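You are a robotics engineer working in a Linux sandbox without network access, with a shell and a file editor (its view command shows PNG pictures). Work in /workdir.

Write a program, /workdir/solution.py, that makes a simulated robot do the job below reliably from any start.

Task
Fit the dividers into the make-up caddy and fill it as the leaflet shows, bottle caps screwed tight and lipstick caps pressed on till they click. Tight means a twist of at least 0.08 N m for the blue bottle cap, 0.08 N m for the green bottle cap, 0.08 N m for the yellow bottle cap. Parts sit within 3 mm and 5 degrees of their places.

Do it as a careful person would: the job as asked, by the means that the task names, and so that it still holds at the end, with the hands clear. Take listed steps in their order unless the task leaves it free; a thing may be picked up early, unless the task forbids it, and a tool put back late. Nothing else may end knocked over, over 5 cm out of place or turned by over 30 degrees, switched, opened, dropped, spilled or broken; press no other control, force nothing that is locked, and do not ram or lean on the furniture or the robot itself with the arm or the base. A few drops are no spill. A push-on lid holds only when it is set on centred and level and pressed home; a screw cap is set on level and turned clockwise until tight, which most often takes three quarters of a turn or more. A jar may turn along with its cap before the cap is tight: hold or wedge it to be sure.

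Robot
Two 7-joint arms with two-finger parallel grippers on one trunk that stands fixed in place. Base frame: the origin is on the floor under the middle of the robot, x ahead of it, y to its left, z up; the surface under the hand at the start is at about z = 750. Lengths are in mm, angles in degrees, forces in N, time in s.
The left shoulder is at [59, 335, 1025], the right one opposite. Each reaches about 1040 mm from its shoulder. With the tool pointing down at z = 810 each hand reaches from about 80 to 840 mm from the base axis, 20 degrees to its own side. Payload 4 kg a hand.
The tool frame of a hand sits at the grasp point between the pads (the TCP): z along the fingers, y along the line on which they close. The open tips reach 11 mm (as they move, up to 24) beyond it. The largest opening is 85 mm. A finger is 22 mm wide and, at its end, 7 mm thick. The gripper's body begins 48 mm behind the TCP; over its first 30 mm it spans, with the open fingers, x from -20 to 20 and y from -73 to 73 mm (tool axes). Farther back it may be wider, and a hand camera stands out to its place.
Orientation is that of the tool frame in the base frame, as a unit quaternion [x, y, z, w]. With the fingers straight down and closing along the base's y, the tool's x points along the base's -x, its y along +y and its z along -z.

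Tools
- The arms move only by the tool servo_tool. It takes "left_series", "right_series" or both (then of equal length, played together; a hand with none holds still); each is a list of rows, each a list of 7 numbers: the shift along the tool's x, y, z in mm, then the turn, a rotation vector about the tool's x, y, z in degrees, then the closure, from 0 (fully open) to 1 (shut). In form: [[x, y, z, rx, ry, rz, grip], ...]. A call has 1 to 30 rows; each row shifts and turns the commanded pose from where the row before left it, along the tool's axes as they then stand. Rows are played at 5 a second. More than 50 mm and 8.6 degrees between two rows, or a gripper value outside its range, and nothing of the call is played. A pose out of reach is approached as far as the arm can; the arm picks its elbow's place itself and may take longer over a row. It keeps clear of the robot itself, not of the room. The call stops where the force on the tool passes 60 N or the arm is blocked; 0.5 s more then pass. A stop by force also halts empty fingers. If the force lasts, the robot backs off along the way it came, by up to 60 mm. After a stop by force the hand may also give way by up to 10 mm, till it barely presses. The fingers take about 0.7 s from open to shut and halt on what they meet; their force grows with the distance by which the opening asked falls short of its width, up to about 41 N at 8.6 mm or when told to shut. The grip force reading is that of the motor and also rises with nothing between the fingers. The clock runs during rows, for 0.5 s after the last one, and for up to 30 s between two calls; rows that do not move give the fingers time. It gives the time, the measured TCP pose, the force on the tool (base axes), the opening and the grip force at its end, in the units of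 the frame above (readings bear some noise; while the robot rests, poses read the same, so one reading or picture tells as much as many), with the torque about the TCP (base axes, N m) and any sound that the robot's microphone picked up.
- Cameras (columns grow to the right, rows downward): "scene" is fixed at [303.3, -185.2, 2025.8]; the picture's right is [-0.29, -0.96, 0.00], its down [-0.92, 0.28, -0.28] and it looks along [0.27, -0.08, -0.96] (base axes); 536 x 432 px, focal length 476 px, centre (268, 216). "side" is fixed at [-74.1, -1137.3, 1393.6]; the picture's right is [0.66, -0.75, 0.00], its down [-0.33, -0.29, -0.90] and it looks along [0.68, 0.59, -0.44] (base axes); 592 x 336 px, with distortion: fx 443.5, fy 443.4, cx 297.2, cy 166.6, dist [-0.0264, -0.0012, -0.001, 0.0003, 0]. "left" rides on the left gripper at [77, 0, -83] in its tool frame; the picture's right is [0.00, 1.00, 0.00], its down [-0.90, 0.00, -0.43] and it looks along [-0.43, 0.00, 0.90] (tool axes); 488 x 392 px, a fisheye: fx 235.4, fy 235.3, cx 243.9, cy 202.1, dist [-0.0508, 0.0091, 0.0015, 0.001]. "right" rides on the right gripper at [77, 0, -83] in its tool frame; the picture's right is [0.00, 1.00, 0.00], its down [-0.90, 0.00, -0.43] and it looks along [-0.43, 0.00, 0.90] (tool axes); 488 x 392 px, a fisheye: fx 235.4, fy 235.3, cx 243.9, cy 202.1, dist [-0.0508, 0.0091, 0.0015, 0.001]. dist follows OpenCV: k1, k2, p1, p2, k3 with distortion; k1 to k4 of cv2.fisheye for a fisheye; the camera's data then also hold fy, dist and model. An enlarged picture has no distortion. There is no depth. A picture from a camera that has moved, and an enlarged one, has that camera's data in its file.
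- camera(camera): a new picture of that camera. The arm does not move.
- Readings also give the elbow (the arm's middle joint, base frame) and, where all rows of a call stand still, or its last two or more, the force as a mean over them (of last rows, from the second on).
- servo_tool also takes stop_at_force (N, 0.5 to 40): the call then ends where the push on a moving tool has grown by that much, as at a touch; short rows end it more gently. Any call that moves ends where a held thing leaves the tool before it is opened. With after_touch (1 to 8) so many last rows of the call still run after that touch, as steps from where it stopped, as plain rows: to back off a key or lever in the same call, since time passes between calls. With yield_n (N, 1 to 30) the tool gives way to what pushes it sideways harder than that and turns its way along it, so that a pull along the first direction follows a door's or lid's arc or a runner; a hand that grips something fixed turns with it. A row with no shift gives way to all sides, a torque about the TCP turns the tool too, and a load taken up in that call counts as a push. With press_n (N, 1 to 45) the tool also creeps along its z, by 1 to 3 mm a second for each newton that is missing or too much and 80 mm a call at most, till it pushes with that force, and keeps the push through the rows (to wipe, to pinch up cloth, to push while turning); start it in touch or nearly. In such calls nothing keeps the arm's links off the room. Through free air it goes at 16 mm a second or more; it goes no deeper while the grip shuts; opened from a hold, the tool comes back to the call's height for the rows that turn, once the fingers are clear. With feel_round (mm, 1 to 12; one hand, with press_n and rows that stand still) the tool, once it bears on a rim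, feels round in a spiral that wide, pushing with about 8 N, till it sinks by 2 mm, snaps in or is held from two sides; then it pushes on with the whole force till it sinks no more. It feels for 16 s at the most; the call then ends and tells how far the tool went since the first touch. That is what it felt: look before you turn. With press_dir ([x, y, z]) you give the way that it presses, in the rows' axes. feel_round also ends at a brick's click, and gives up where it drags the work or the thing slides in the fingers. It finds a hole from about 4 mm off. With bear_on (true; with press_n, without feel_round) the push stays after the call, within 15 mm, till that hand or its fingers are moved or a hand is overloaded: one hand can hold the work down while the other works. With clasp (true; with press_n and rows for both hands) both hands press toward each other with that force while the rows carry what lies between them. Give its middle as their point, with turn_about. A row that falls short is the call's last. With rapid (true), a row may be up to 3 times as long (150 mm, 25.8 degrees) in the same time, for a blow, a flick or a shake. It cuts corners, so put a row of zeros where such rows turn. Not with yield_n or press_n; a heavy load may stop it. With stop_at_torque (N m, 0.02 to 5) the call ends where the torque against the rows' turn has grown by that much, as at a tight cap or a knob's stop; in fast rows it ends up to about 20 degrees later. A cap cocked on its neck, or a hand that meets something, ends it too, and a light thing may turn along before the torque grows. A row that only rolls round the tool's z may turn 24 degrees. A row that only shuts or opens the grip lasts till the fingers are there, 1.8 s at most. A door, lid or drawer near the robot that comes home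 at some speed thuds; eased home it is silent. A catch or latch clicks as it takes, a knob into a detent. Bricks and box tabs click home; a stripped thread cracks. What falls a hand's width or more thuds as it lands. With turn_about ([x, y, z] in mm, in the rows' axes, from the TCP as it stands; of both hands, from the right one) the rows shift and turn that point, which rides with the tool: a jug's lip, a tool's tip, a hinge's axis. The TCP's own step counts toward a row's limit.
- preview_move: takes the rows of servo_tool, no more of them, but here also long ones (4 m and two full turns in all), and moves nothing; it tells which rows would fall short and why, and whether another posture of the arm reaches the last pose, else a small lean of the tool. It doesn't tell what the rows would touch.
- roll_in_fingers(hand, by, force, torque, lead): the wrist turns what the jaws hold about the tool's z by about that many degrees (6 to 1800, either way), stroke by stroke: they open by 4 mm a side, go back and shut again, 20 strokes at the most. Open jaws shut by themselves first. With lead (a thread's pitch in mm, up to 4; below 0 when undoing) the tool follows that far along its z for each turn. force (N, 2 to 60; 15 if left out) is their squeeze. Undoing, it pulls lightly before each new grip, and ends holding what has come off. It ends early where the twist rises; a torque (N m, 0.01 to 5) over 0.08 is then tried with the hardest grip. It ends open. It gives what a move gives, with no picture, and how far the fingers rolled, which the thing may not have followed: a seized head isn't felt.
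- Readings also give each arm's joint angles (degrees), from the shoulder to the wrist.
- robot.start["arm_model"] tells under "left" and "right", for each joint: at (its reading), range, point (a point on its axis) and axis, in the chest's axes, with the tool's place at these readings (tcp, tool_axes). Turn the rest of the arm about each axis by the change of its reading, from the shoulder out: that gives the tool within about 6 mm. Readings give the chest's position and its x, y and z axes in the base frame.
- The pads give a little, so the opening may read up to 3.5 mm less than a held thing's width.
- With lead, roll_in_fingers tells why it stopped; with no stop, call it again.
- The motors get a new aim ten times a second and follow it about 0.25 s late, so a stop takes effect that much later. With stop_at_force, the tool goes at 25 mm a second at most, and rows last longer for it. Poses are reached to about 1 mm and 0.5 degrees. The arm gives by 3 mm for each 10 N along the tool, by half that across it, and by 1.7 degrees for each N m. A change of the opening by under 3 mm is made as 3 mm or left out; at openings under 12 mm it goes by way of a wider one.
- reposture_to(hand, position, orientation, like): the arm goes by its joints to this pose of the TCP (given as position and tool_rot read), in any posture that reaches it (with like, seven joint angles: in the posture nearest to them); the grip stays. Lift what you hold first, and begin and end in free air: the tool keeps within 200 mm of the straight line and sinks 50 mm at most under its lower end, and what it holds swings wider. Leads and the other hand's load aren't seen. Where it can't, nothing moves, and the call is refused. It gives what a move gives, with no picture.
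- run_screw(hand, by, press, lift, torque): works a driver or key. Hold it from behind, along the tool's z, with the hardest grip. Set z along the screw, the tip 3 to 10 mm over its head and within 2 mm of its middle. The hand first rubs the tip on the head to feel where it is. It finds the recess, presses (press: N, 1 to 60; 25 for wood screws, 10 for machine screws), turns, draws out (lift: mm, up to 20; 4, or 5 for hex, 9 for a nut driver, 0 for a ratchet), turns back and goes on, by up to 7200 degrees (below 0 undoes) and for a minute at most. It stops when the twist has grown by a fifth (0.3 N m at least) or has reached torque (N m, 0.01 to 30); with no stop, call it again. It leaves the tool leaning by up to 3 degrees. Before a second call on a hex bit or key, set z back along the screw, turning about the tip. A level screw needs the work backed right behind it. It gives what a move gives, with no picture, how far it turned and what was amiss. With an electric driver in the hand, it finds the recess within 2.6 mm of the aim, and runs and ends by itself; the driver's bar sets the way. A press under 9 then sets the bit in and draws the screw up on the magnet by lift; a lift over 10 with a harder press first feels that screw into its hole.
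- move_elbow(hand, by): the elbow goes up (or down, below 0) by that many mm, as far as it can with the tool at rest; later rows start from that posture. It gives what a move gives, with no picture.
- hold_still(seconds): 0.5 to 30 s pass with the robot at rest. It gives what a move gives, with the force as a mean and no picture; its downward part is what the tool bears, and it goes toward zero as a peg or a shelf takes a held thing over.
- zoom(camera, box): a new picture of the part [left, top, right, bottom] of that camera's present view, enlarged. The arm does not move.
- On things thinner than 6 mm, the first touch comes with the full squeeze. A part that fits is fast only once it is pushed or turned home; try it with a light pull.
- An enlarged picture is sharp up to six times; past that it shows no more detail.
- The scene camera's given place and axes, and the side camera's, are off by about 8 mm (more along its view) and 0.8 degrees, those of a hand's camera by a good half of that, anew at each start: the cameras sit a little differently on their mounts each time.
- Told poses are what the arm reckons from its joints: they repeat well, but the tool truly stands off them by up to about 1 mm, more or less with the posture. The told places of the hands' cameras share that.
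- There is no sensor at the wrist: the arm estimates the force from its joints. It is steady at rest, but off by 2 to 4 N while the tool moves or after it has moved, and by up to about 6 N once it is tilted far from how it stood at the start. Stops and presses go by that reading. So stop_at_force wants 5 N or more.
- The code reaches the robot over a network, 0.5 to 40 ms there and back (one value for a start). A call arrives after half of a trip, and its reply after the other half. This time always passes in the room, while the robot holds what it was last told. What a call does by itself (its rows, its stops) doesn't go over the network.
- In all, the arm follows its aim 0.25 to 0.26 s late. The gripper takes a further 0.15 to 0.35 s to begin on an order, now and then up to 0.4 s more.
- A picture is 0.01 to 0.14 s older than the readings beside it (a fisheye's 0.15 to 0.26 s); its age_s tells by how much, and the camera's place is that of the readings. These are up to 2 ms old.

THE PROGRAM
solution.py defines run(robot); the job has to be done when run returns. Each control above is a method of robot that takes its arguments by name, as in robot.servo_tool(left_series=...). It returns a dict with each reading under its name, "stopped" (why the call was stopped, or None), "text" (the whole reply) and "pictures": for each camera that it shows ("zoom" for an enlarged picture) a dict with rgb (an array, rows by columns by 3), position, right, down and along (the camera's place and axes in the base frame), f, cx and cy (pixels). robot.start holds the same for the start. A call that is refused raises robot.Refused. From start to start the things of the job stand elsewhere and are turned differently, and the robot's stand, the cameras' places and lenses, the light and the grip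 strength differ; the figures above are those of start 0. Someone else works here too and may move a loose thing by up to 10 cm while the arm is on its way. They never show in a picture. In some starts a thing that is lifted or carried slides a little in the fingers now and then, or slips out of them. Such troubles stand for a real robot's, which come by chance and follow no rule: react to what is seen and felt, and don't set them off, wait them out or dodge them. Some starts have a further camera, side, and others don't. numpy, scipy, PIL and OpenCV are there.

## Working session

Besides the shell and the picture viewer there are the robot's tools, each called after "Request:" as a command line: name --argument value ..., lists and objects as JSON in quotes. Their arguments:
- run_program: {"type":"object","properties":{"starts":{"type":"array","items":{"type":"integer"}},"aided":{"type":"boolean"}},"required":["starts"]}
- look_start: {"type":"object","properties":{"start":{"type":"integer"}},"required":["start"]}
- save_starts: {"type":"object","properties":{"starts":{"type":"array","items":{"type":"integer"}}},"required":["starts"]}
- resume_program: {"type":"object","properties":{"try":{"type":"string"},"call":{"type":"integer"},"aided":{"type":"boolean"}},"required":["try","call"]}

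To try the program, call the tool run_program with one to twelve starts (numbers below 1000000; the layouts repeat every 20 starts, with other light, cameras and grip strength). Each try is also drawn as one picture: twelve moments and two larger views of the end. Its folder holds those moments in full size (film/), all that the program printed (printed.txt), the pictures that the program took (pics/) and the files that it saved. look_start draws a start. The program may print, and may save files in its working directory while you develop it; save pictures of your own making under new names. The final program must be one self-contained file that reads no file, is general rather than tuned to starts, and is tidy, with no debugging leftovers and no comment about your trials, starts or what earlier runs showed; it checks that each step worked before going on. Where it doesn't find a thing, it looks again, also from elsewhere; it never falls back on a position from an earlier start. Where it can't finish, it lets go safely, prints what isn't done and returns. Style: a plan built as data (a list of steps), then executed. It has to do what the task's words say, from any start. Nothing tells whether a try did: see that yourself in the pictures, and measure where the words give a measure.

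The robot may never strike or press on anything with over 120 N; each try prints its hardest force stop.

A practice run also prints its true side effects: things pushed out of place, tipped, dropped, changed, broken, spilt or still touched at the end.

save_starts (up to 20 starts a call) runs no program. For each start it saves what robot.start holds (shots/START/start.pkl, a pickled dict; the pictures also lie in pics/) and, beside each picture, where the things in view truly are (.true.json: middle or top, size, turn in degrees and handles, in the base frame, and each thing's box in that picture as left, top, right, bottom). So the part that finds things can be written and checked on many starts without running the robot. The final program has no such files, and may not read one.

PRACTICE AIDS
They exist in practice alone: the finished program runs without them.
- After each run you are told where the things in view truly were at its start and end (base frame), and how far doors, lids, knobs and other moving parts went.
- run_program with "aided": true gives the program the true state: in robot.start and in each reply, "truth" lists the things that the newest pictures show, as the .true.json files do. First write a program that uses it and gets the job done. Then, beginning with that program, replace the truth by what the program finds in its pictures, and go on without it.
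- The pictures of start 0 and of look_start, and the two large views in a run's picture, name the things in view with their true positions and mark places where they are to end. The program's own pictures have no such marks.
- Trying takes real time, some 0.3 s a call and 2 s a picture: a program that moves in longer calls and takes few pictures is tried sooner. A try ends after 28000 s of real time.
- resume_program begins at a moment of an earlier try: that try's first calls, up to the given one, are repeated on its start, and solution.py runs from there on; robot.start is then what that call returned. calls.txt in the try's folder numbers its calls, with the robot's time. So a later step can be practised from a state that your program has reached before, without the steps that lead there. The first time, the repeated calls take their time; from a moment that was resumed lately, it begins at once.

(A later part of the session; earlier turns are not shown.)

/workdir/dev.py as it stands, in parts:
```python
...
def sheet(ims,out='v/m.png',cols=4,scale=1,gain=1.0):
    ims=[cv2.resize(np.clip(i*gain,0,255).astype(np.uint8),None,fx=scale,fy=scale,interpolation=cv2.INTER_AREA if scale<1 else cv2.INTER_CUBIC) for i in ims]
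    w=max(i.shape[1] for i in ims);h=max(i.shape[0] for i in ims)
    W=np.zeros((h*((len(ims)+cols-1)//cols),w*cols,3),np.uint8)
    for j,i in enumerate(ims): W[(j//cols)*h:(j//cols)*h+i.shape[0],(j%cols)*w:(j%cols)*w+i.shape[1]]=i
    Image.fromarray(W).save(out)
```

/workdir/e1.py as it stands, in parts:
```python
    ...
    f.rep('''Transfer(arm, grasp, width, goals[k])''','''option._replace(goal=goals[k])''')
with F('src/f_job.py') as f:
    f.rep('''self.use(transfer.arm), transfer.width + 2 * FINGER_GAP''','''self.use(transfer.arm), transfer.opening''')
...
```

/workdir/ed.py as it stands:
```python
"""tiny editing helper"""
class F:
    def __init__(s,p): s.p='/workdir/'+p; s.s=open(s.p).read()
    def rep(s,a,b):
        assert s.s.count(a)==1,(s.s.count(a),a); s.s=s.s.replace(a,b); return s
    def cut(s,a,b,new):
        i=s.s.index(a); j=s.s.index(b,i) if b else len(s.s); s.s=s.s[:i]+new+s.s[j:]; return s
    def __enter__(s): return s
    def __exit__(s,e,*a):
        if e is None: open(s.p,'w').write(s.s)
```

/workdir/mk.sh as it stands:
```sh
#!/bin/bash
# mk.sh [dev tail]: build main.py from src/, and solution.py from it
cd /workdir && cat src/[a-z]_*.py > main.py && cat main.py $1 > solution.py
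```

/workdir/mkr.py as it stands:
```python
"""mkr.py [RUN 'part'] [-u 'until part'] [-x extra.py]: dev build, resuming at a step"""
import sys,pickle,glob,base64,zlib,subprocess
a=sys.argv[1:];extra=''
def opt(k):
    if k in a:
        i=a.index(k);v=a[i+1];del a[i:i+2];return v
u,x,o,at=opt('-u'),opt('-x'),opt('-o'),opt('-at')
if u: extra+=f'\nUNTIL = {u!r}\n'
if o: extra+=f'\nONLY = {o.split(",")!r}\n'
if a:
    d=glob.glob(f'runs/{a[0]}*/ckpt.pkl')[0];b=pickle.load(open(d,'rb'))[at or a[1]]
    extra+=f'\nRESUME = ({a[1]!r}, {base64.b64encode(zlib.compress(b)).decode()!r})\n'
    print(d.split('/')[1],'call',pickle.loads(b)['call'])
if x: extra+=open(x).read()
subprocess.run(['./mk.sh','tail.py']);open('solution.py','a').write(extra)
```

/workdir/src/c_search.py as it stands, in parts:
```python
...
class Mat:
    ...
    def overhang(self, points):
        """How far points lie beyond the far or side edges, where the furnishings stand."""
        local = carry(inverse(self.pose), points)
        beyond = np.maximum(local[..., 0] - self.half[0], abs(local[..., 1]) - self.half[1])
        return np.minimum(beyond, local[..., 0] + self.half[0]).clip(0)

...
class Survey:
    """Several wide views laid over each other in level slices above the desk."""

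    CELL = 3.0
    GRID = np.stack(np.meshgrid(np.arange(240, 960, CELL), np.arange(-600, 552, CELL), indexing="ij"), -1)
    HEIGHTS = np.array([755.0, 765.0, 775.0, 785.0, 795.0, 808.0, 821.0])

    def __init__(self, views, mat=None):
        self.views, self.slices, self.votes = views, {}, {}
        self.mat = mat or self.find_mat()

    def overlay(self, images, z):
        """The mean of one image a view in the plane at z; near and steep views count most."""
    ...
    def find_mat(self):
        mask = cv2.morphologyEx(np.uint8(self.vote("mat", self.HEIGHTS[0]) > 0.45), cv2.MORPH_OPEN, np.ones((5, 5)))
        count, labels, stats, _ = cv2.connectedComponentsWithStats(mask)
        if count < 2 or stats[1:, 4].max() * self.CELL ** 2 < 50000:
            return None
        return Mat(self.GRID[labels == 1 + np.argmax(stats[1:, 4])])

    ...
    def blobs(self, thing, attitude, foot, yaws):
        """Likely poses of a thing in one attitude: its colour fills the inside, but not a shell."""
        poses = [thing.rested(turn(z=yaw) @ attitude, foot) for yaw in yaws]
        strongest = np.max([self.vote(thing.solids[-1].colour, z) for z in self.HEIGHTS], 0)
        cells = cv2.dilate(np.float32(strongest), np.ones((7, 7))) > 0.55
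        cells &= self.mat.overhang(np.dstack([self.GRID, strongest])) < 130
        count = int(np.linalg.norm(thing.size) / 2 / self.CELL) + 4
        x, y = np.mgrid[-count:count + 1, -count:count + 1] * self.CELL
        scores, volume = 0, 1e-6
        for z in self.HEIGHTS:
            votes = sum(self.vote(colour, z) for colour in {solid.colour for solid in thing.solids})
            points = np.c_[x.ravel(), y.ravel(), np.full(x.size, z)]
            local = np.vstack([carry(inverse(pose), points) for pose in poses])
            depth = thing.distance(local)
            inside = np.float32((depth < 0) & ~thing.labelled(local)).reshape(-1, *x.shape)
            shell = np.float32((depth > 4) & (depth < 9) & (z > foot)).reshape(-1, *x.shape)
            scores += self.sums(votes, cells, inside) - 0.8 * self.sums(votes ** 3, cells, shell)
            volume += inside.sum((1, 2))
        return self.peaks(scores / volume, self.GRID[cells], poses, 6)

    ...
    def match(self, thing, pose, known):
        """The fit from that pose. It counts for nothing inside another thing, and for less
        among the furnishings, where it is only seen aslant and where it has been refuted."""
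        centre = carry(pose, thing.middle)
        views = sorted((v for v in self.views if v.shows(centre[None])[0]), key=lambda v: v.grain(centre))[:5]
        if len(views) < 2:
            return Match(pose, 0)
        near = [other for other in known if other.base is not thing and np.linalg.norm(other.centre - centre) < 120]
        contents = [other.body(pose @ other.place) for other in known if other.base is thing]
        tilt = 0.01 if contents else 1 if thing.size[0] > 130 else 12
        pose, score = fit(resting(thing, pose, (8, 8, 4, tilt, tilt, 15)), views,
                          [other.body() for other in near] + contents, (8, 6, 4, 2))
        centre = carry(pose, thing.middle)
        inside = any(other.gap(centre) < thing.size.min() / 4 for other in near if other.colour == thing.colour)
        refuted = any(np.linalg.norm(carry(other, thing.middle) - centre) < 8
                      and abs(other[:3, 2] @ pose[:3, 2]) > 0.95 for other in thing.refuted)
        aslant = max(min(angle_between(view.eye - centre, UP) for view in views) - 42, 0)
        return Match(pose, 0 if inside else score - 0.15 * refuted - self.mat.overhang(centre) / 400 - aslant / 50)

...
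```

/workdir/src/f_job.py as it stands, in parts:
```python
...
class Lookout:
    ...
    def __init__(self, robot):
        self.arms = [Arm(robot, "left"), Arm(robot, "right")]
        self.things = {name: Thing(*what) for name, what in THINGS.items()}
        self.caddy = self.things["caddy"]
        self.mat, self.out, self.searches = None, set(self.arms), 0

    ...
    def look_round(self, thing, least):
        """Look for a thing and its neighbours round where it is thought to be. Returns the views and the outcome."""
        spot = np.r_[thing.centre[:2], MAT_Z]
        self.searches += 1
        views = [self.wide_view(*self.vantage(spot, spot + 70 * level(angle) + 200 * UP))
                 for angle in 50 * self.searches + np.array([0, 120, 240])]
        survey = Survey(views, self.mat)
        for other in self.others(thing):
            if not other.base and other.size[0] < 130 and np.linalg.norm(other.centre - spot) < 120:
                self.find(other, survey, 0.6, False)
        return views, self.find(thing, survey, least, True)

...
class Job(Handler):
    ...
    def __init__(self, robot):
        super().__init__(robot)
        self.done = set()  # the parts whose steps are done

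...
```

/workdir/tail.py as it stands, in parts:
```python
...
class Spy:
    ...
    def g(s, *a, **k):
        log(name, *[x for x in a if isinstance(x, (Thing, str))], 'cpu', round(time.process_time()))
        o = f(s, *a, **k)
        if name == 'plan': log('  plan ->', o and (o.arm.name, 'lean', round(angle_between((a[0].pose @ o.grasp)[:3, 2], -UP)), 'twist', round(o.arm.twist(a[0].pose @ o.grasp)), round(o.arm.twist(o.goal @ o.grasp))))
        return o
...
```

View /workdir/v/m.png

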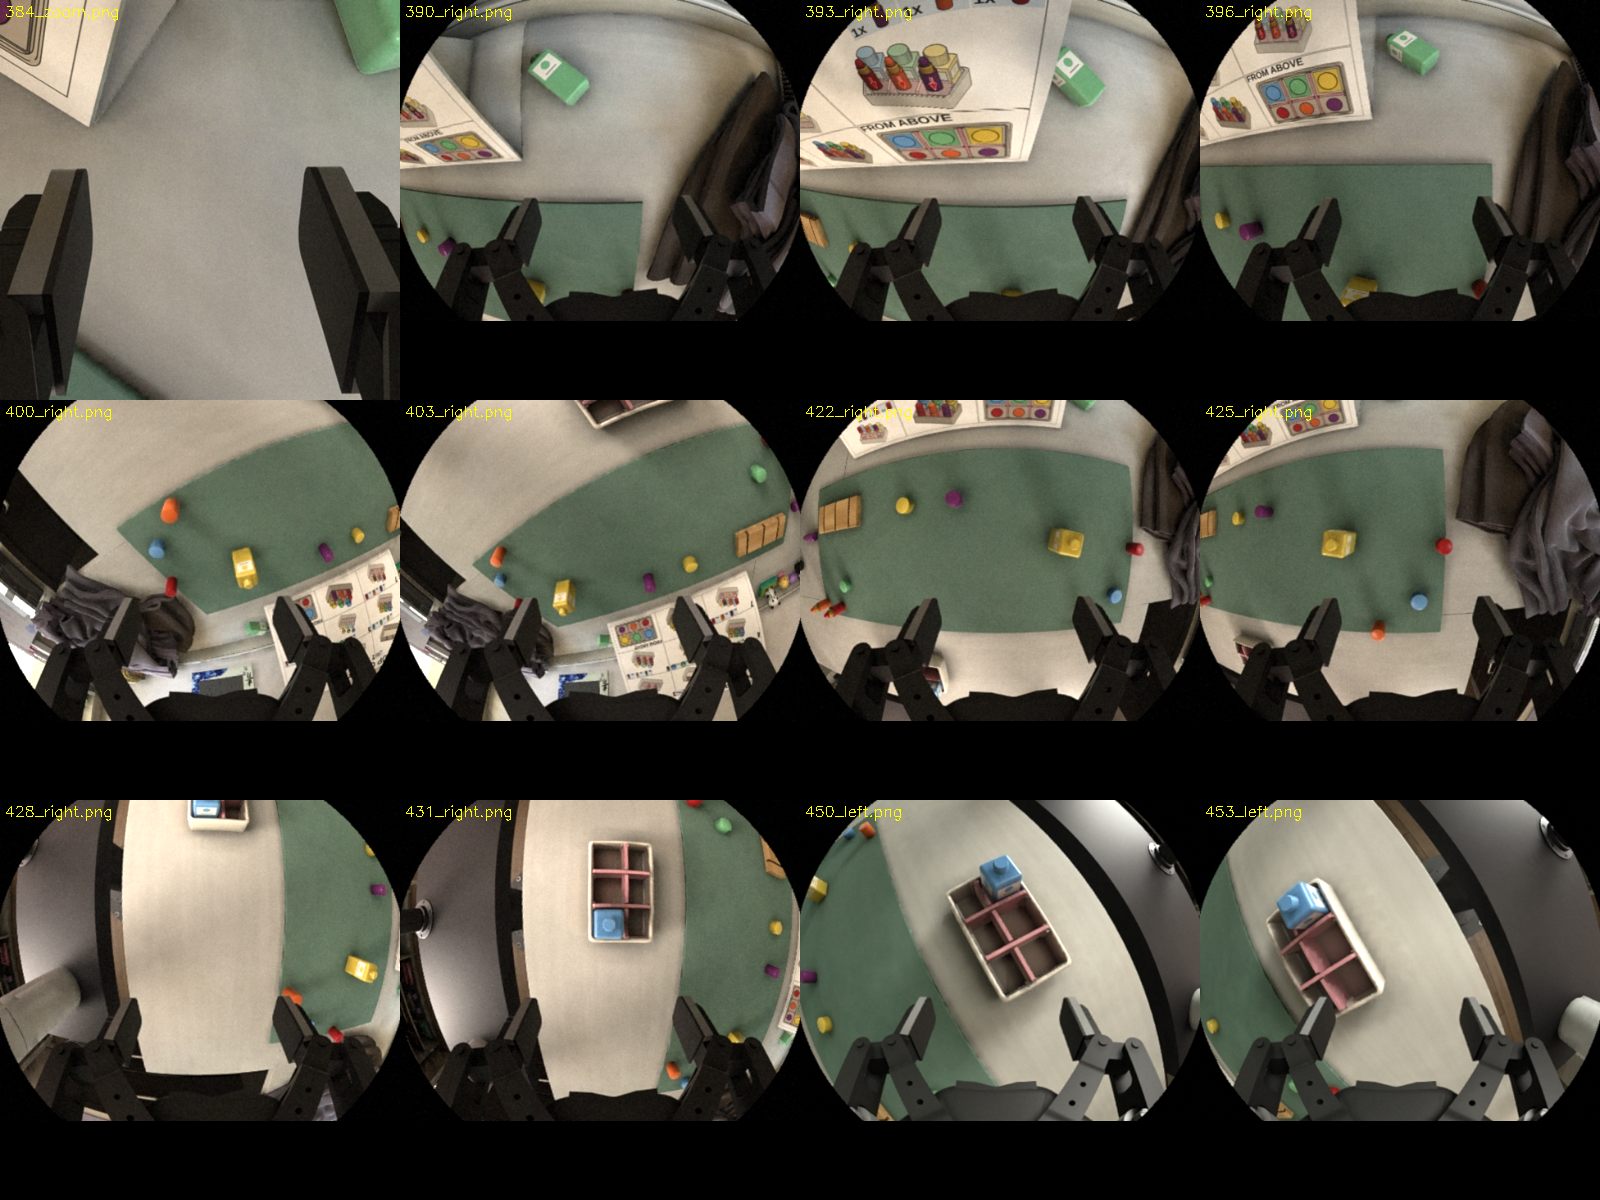

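```bash
cd /workdir; ls -la --time-style=full-iso runs/042_start201/pics | tail -3;  ls -la --time-style=full-iso runs/042_start203/pics | tail -3; ls -d runs/035_start57; ls runs/035_start57/pics | grep png | sort -n | tail -3; python3 - <<'E'
import glob,cv2
from dev import sheet
ims=[]
for r in ('042_start201','042_start203','035_start57'):
  fs=sorted(glob.glob(f'runs/{r}/pics/*.png'),key=lambda f:int(f.split('/')[-1].split('_')[0]))[-4:]
  for f in fs:
    im=cv2.imread(f)[...,::-1].copy();im=cv2.resize(im,(300,300));cv2.putText(im,r[-3:]+' '+f.split('/')[-1],(4,16),0,.5,(255,255,0));ims.append(im)
sheet(ims,cols=4,gain=1.4)
E
```

```text
-rw-r--r-- 1 agent agent 242345 1970-01-01 00:00:00.000000000 +0000 799_zoom.png
-rw-r--r-- 1 agent agent    198 1970-01-01 00:00:00.000000000 +0000 804_zoom.json
-rw-r--r-- 1 agent agent 222990 1970-01-01 00:00:00.000000000 +0000 804_zoom.png
-rw-r--r-- 1 agent agent 316066 1970-01-01 00:00:00.000000000 +0000 928_zoom.png
-rw-r--r-- 1 agent agent    194 1970-01-01 00:00:00.000000000 +0000 931_zoom.json
-rw-r--r-- 1 agent agent 317480 1970-01-01 00:00:00.000000000 +0000 931_zoom.png
runs/035_start57
843_zoom.png
851_zoom.png
855_zoom.png
```

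View /workdir/v/m.png

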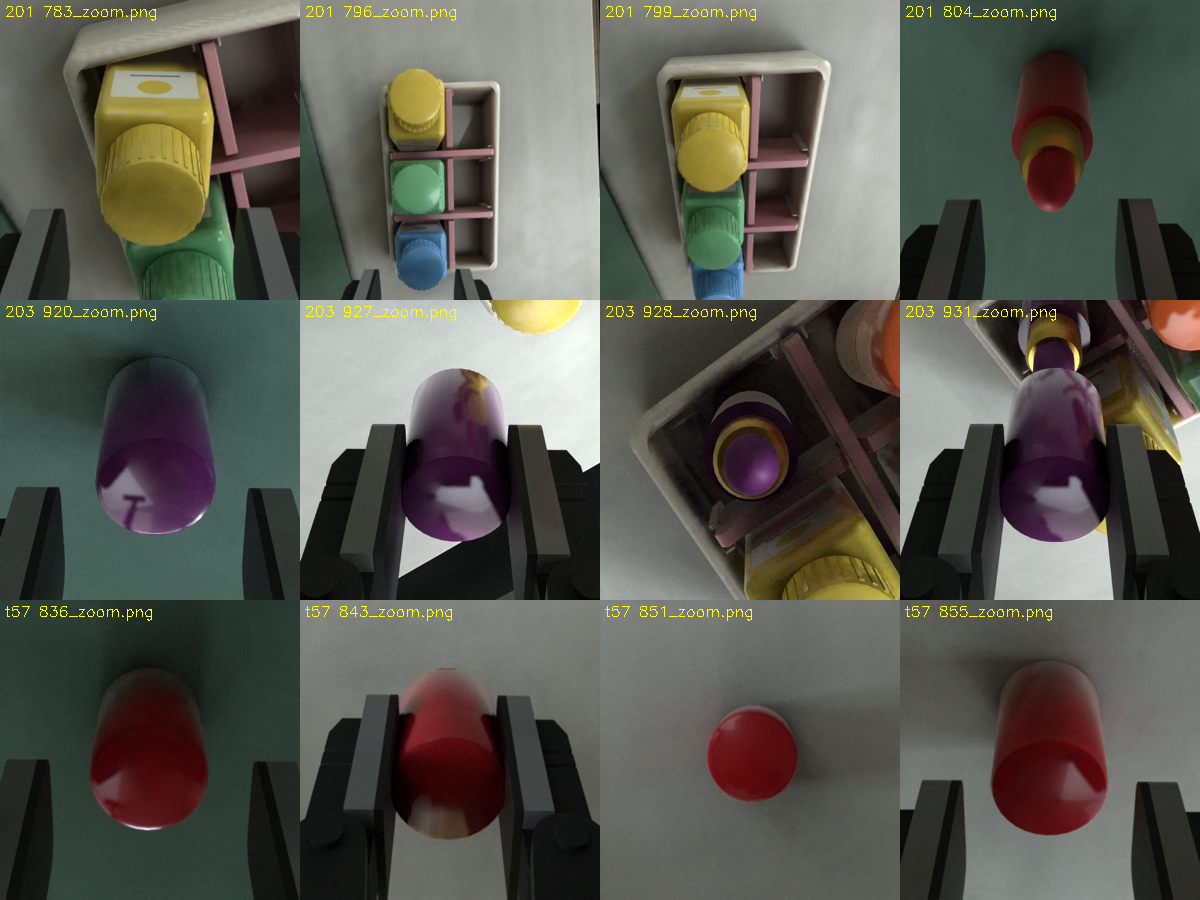

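```bash
cd /workdir; python3 - <<'E'
from ed import F
with F('src/c_search.py') as f:
    f.rep('np.arange(240, 960, CELL)','np.arange(240, 1020, CELL)')
    f.rep('''    def __init__(self, views, mat=None):
        self.views, self.slices, self.votes = views, {}, {}
        self.mat = mat or self.find_mat()
''','''    def __init__(self, views, mat=None, spot=None):
        self.views, self.spot, self.slices, self.votes = views, spot, {}, {}
        self.mat = mat or self.find_mat()

    def remoteness(self, points):
        """How far points lie out among the furnishings, unless within 10 cm of the spot that is searched."""
        apart = np.inf if self.spot is None else np.linalg.norm(points[..., :2] - self.spot[:2], axis=-1)
        return np.minimum(self.mat.overhang(points), np.maximum(4 * (apart - 100), 0))
''')
    f.rep('cells &= self.mat.overhang(np.dstack','cells &= self.remoteness(np.dstack')
    f.rep('- self.mat.overhang(centre) / 400','- self.remoteness(centre) / 400')
with F('src/f_job.py') as f:
    f.rep('''        survey = Survey(views, self.mat)
        for other''','''        survey = Survey(views, self.mat, spot)
        for other''')
E
./mk.sh; cat t9.py; ls *.py | tr '\n' ' '; grep -l finds.pkl *.py
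```

```text
"""offline: plan for a thing from a checkpoint"""
import sys,pickle,glob,time
src=open('main.py').read()+open('tail.py').read();exec(src)
def job_at(run,key):
    d=pickle.loads(pickle.load(open(glob.glob(f'runs/{run}*/ckpt.pkl')[0],'rb'))[key])
    class R: start={**pickle.load(open('shots/0/start.pkl','rb')),**d['start']}
    RESTORE[:]=[d];return Job(R())
class Stop(Exception): pass
def show(job,t,tr):
    if not tr: return print(t,'none')
    a=tr.arm;take=t.pose@tr.grasp;put=tr.goal@tr.grasp
    print(t,carry(inverse(job.mat.pose),t.centre),a.name,'take z',take[:3,2].round(2)*100,'cam',take[:3,0].round(2)*100,'room',round(a.room(take)),'put lean',round(angle_between(put[:3,2],-UP)),'goal tilt',round(angle_between(tr.goal[:3,2],UP)))
    raise Stop
if __name__=='__main__':
  for run,key in [('029_start11','orange lipstick'),('029_start15','purple lipstick'),('029_start15','green bottle+'),('029_start7','blue bottle'),('028_start4','orange lipstick cap'),('029_start11','purple lipstick cap'),('029_start10','yellow bottle cap')]:
    job=job_at(run,key);t=job.things[key.rstrip('+')];t0=time.time()
    job.take=lambda t,tr,*a: show(job,t,tr)
    try: job.bring_near(t)
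    except Stop: print('   ',round(time.time()-t0,1),'s')
base.py col.py dev.py dims.py draw.py drop.py e1.py ed.py ev1.py ev2.py ev3.py fing.py fnd.py lg.py main.py mem.py mk1.py mk2.py mk3.py mkr.py mont.py pp.py rect.py ref.py refit.py rp.py sh2.py shm.py show.py slides.py solution.py t1.py t10.py t11.py t12.py t13.py t14.py t15.py t16.py t17.py t18.py t19.py t2.py t20.py t3.py t4.py t5.py t6.py t7.py t8.py t9.py tail.py tr.py tro.py x1.py fnd.py
tail.py
```

```bash
cd /workdir; python3 mkr.py 042_start215 'green bottle' -u 'yellow bottle'
```

```text
042_start215 call 331
```

Request:
resume_program --try "042_start215" --call 331 --aided true

```text
start 215: the program ran to its end; ended at 736 s after 130 calls; force stops 0; side effects: none; picture: runs/043_start215/film.png
truly, at the start (base frame, mm): cream make-up caddy middle [532.0, -14.0, 775.0], turned -43.0 degrees; long pink divider middle [707.0, 205.0, 780.0], turned -90.0 degrees; short pink divider middle [707.0, 157.0, 780.0], turned -90.0 degrees; short pink divider middle [706.0, 109.0, 780.0], turned -90.0 degrees; red lipstick middle [502.0, 187.0, 791.0], turned 157.0 degrees; orange lipstick middle [505.0, 252.0, 791.0], turned -37.0 degrees; purple lipstick middle [674.0, 305.0, 761.0], turned -2.0 degrees; blue lotion bottle middle [582.0, -189.0, 792.0], turned 155.0 degrees; green lotion bottle middle [844.0, -331.0, 766.0], turned 33.0 degrees; yellow lotion bottle middle [634.0, -279.0, 792.0], turned -10.0 degrees; red lipstick cap middle [626.0, -429.0, 773.0], turned 6.0 degrees; orange lipstick cap middle [487.0, -328.0, 773.0], turned 116.0 degrees; purple lipstick cap middle [699.0, -119.0, 773.0], turned -38.0 degrees; blue bottle cap middle [539.0, -394.0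, 766.0], turned -112.0 degrees; green bottle cap middle [557.0, 148.0, 766.0], turned 180.0 degrees; yellow bottle cap middle [699.0, -28.0, 766.0], turned -26.0 degrees
truly, at the end (base frame, mm): cream make-up caddy middle [367.0, 0.0, 769.0], turned 89.0 degrees; long pink divider middle [372.0, 0.0, 776.0], turned 0.0 degrees; short pink divider middle [367.0, 22.0, 776.0], turned 89.0 degrees; short pink divider middle [367.0, -22.0, 776.0], turned 90.0 degrees; red lipstick middle [502.0, 187.0, 791.0], turned 157.0 degrees; orange lipstick middle [505.0, 252.0, 791.0], turned -37.0 degrees; purple lipstick middle [674.0, 305.0, 761.0], turned -2.0 degrees; blue lotion bottle middle [349.0, -44.0, 794.0], turned 90.0 degrees; green lotion bottle middle [350.0, 0.0, 794.0], turned -1.0 degrees; yellow lotion bottle middle [634.0, -279.0, 792.0], turned -10.0 degrees; red lipstick cap middle [626.0, -429.0, 773.0], turned 6.0 degrees; orange lipstick cap middle [487.0, -328.0, 773.0], turned 116.0 degrees; purple lipstick cap middle [699.0, -119.0, 773.0], turned -38.0 degrees; blue bottle cap middle [539.0, -394.0, 766.0], turned -112.0 degrees; green bottle cap middle [557.0, 148.0, 766.0], turned 180.0 degrees; yellow bottle cap middle [699.0, -28.0, 766.0], turned -26.0 degrees
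green bottle: the green bottle is not where it was
```

```bash
cd /workdir; cut -c1-215 runs/043_start215/log.txt | sed -n 18,75p | sed 's/ Mz [^ ]* w [^ ]* [^ ]*//'
```

```text
[341]   plan -> None
[341] plan green bottle cpu 2
[341]   plan -> ('right', 'lean', 40, 'twist', 34, -92)
[341] take green bottle cpu 3
[342]    r 8  t 553.6 [ 824.6 -342.6  816.3] F [-1.  -1.4  1.3] j56 [ 3. 26.] j7 49.5 E [ 392. -510. 1210.]  
[344] fit 5 green bottle views 1 score 0.0 moved [ 0.  0. -0.] [0. 0. 0.] at [ 843.6 -330.6  766.5] err [-95.4   8.4   0.5] yaw -2.62 tilt 90.0 90
[344] FAULT the green bottle is not where it was
[346]    r 6  t 557.5 [ 825.1 -342.7  872.2] F [-2.  -1.7  0.1] j56 [ 2. 31.] j7 47.3 E [ 378. -501. 1241.]  
[346] find_again green bottle cpu 3
[347]    r 9  t 560.1 [ 835.7 -277.3  872.6] F [-0.8 -1.6 -0.2] j56 [ 6. 71.] j7 -5.8 E [ 444. -313. 1196.]  
[348]    r 1  t 561.5 [ 835.7 -277.4  872.5] F [-0.7 -1.7 -0.2] j56 [ 6. 71.] j7 -5.8 E [ 444. -313. 1195.]  
[351]    r 4  t 564.7 [ 749.2 -318.1  862.9] F [-2.2 -2.3  0.5] j56 [11. 21.] j7 -10.2 E [ 351. -347. 1328.]  
[354]    r 4  t 567.6 [ 815.  -396.3  862.2] F [-0.4 -1.1 -0.2] j56 [ 5. 64.] j7 3.8 E [ 427. -387. 1223.]  
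[356] found 0 green bottle score 0.73 at [ 939.8 -338.8  764.8] tilt 92.91 true ([939.0, -339.0, 766.0], 90)
[356] STEP green bottle+
[356] examine green bottle cpu 8
[357]    r 6  t 575.1 [ 858.4 -269.4  864. ] F [-1.  -1.4  2.3] j56 [ 9. 46.] j7 -35.2 E [ 418. -255. 1232.]  
[360]    r 3  t 577.6 [ 846.4 -332.   863.4] F [-0.4 -1.   0. ] j56 [ 9. 40.] j7 -30.4 E [ 411. -289. 1253.]  
[363]    r 11  t 581.8 [ 969.5 -402.   863.1] F [-0.7 -1.6 -0.7] j56 [ 5. 44.] j7 37.6 E [ 453. -452. 1114.]  
[365] fit 6 green bottle views 3 score 0.96 moved [-1.5 -0.7  1.5] [ 3.4 -0.7  0. ] at [ 938.3 -339.5  766.3] err [-0.7 -0.5  0.3] yaw 11.26 tilt 89.97 90
[365] fit 7 green bottle views 3 score 0.97 moved [-1.5 -0.6  3.3] [-0.3 -0.4  0. ] at [ 938.3 -339.5  766.3] err [-0.7 -0.5  0.3] yaw 11.26 tilt 89.95 90
[365] fit 8 green bottle views 3 score 0.71 moved [-1.5 -0.6  1.1] [ 3.2 -1.1  0. ] at [ 930.9 -347.4  766.5] err [-8.1 -8.4  0.5] yaw 11.21 tilt 90.19 90
[365] fit 9 green bottle views 3 score 0.97 moved [-0.  0.  0.] [ 0.  0. -0.] at [ 938.3 -339.5  766.3] err [-0.7 -0.5  0.3] yaw 11.26 tilt 89.95 90
[365] fit 10 green bottle views 3 score 0.96 moved [-0.  0. -0.] [-0. -0. -0.] at [ 938.3 -339.4  766.5] err [-0.7 -0.4  0.5] yaw 11.26 tilt 90.0 90
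[365] plan green bottle cpu 9
[365]   plan -> None
[365] plan green bottle cpu 9
[365]   plan -> None
[365] bring_near green bottle cpu 9
[365] plan green bottle cpu 9
[365]   plan -> None
[365] plan green bottle cpu 9
[365]   plan -> None
[365] plan green bottle cpu 9
[365]   plan -> None
[365] plan green bottle cpu 9
[365]   plan -> None
[365] plan green bottle cpu 9
[365]   plan -> ('right', 'lean', 60, 'twist', 49, 85)
[365] take green bottle cpu 10
[366]    r 1  t 585.2 [ 969.7 -402.2  863.6] F [-1.  -1.  -0.8] j56 [ 5. 44.] j7 37.5 E [ 452. -452. 1115.]  
[367]    r 14  t 588.5 [ 914.4 -365.6  814.4] F [-1.  -1.1 -0.1] j56 [-6. 51.] j7 84.5 E [ 427. -536. 1038.]  
[369] fit 11 green bottle views 1 score 0.89 moved [ 0.4 -0.1 -0. ] [-0.  -0.  -0.2] at [ 938.7 -339.6  766.5] err [-0.3 -0.6  0.5] yaw 11.11 tilt 90.0 90
[370]    r 2  t 590.6 [ 914.4 -365.9  814.7] F [-1.4 -1.6  0.4] j56 [-5. 52.] j7 83.8 E [ 428. -534. 1039.]  
[371]    r 8 {'stop_at_force': 10} t 592.7 [ 914.9 -364.4  777.9] F [-1.3 -2.5  0.4] j56 [-6. 52.] j7 86.5 E [ 431. -528. 1012.]  
[372]    r 1  t 594.5 [ 915.  -365.4  778. ] F [-2.5 -3.   0. ] j56 [-6. 50.] j7 86.3 E [ 430. -531. 1015.]  
[373]    r 5  t 596.1 [ 915.  -365.1  803. ] F [-1.8 -1.5 -0.7] j56 [-6. 50.] j7 84.5 E [ 428. -534. 1034.]  
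[373] put_down cpu 10
[374]    r 30  t 602.6 [ 374.4 -205.9  821.7] F [-0.2 -3.   0.3] j56 [ 9. 49.] j7 107.6 E [ 282. -670. 1136.]  
[375]    r 2  t 603.6 [ 374.5 -205.7  805.4] F [-0.1 -1.2 -1. ] j56 [10. 48.] j7 108.4 E [ 287. -671. 1124.]  
[377] fit 12 green bottle views 1 score 0.91 moved [ 0.  -0.   0.3] [ 0.2  0.8 -0. ] at [ 363.9 -172.   794.1] err [ 0.9 -0.   0.1] yaw 23.59 tilt 89.27 90
[377] fit 13 green bottle views 1 score 0.88 moved [ 1.  -0.  -1.1] [ 0.2  4.8 -0.1] at [ 364.  -172.3  793.7] err [ 1.  -0.3 -0.3] yaw 23.65 tilt 85.2 90
[377] fit 14 green bottle views 1 score 0.63 moved [ 0.9 -0.4  0. ] [ 0.2  4.3 -0.3] at [ 363.2 -171.4  789.4] err [ 0.2  0.6 -4.6] yaw 23.74 tilt 85.76 90
[378]    r 2  t 605.7 [ 375.8 -204.2  798.4] F [-0.7 -1.5 -1. ] j56 [11. 46.] j7 108.3 E [ 289. -670. 1121.]  
[379]    r 5 {'stop_at_force': 10} t 607.2 [ 375.7 -203.9  783.9] F [ 0.4 -1.2 -0.5] j56 [12. 45.] j7 108.7 E [ 294. -669. 1113.]  
[380]    r 7 {'stop_at_force': 7} t 609.8 [ 375.8 -203.6  777.8] F [ 0.  -1.5 -0.6] j56 [12. 46.] j7 109.7 E [ 295. -671. 1102.]  stopped in row 7 (right hand): touch
[381]    r 1  t 611.2 [ 375.8 -203.5  777.9] F [-0.1 -1.6 -0.9] j56 [12. 46.] j7 109.4 E [ 295. -670. 1105.]  
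[382]    r 9  t 613.5 [ 374.9 -203.9  869.1] F [ 0.3 -1.9 -1.1] j56 [ 6. 51.] j7 104.6 E [ 267. -665. 1173.]  
```

```bash
cd /workdir; sed -i 's/^keepv = .*/keepv = lambda v: v.__dict__.setdefault("kept", (dict(v.lens), v.pose, v.white, v.hands))/' tail.py; ./mk.sh; awk 'length>120' solution.py; python3 -c "import solution"; python3 -m pyflakes solution.py 2>/dev/null; wc -l solution.py; md5sum solution.py
cat > chk.py <<'E'
"""chk.py: reads 'start: truly at the end' lines on stdin; prints the worst errors in the caddy's frame"""
import sys,re,numpy as np
for line in sys.stdin:
    if not line.strip(): continue
    tag,rest=line.split(':',1); v=[np.array([float(x) for x in g.split()]) for g in rest.split(';')]
    c=v[0]; a=np.radians(c[2]); R=np.array([[np.cos(a),np.sin(a)],[-np.sin(a),np.cos(a)]])
    P=[R@(p[:2]-c[:2]) for p in v[1:]]
    want=[(0,-5),(22*np.sign(P[1][0]),0),(22*np.sign(P[2][0]),0),(-44,-22),(0,-22),(44,-22),(-44,17),(0,17),(44,17)]
    print(tag,np.round([np.linalg.norm(p-w) for p,w in zip(P,want)],1))
E
```

```text
1732 solution.py
8a734fcdf4c12d0b6252e0d32a48b9b0  solution.py
```

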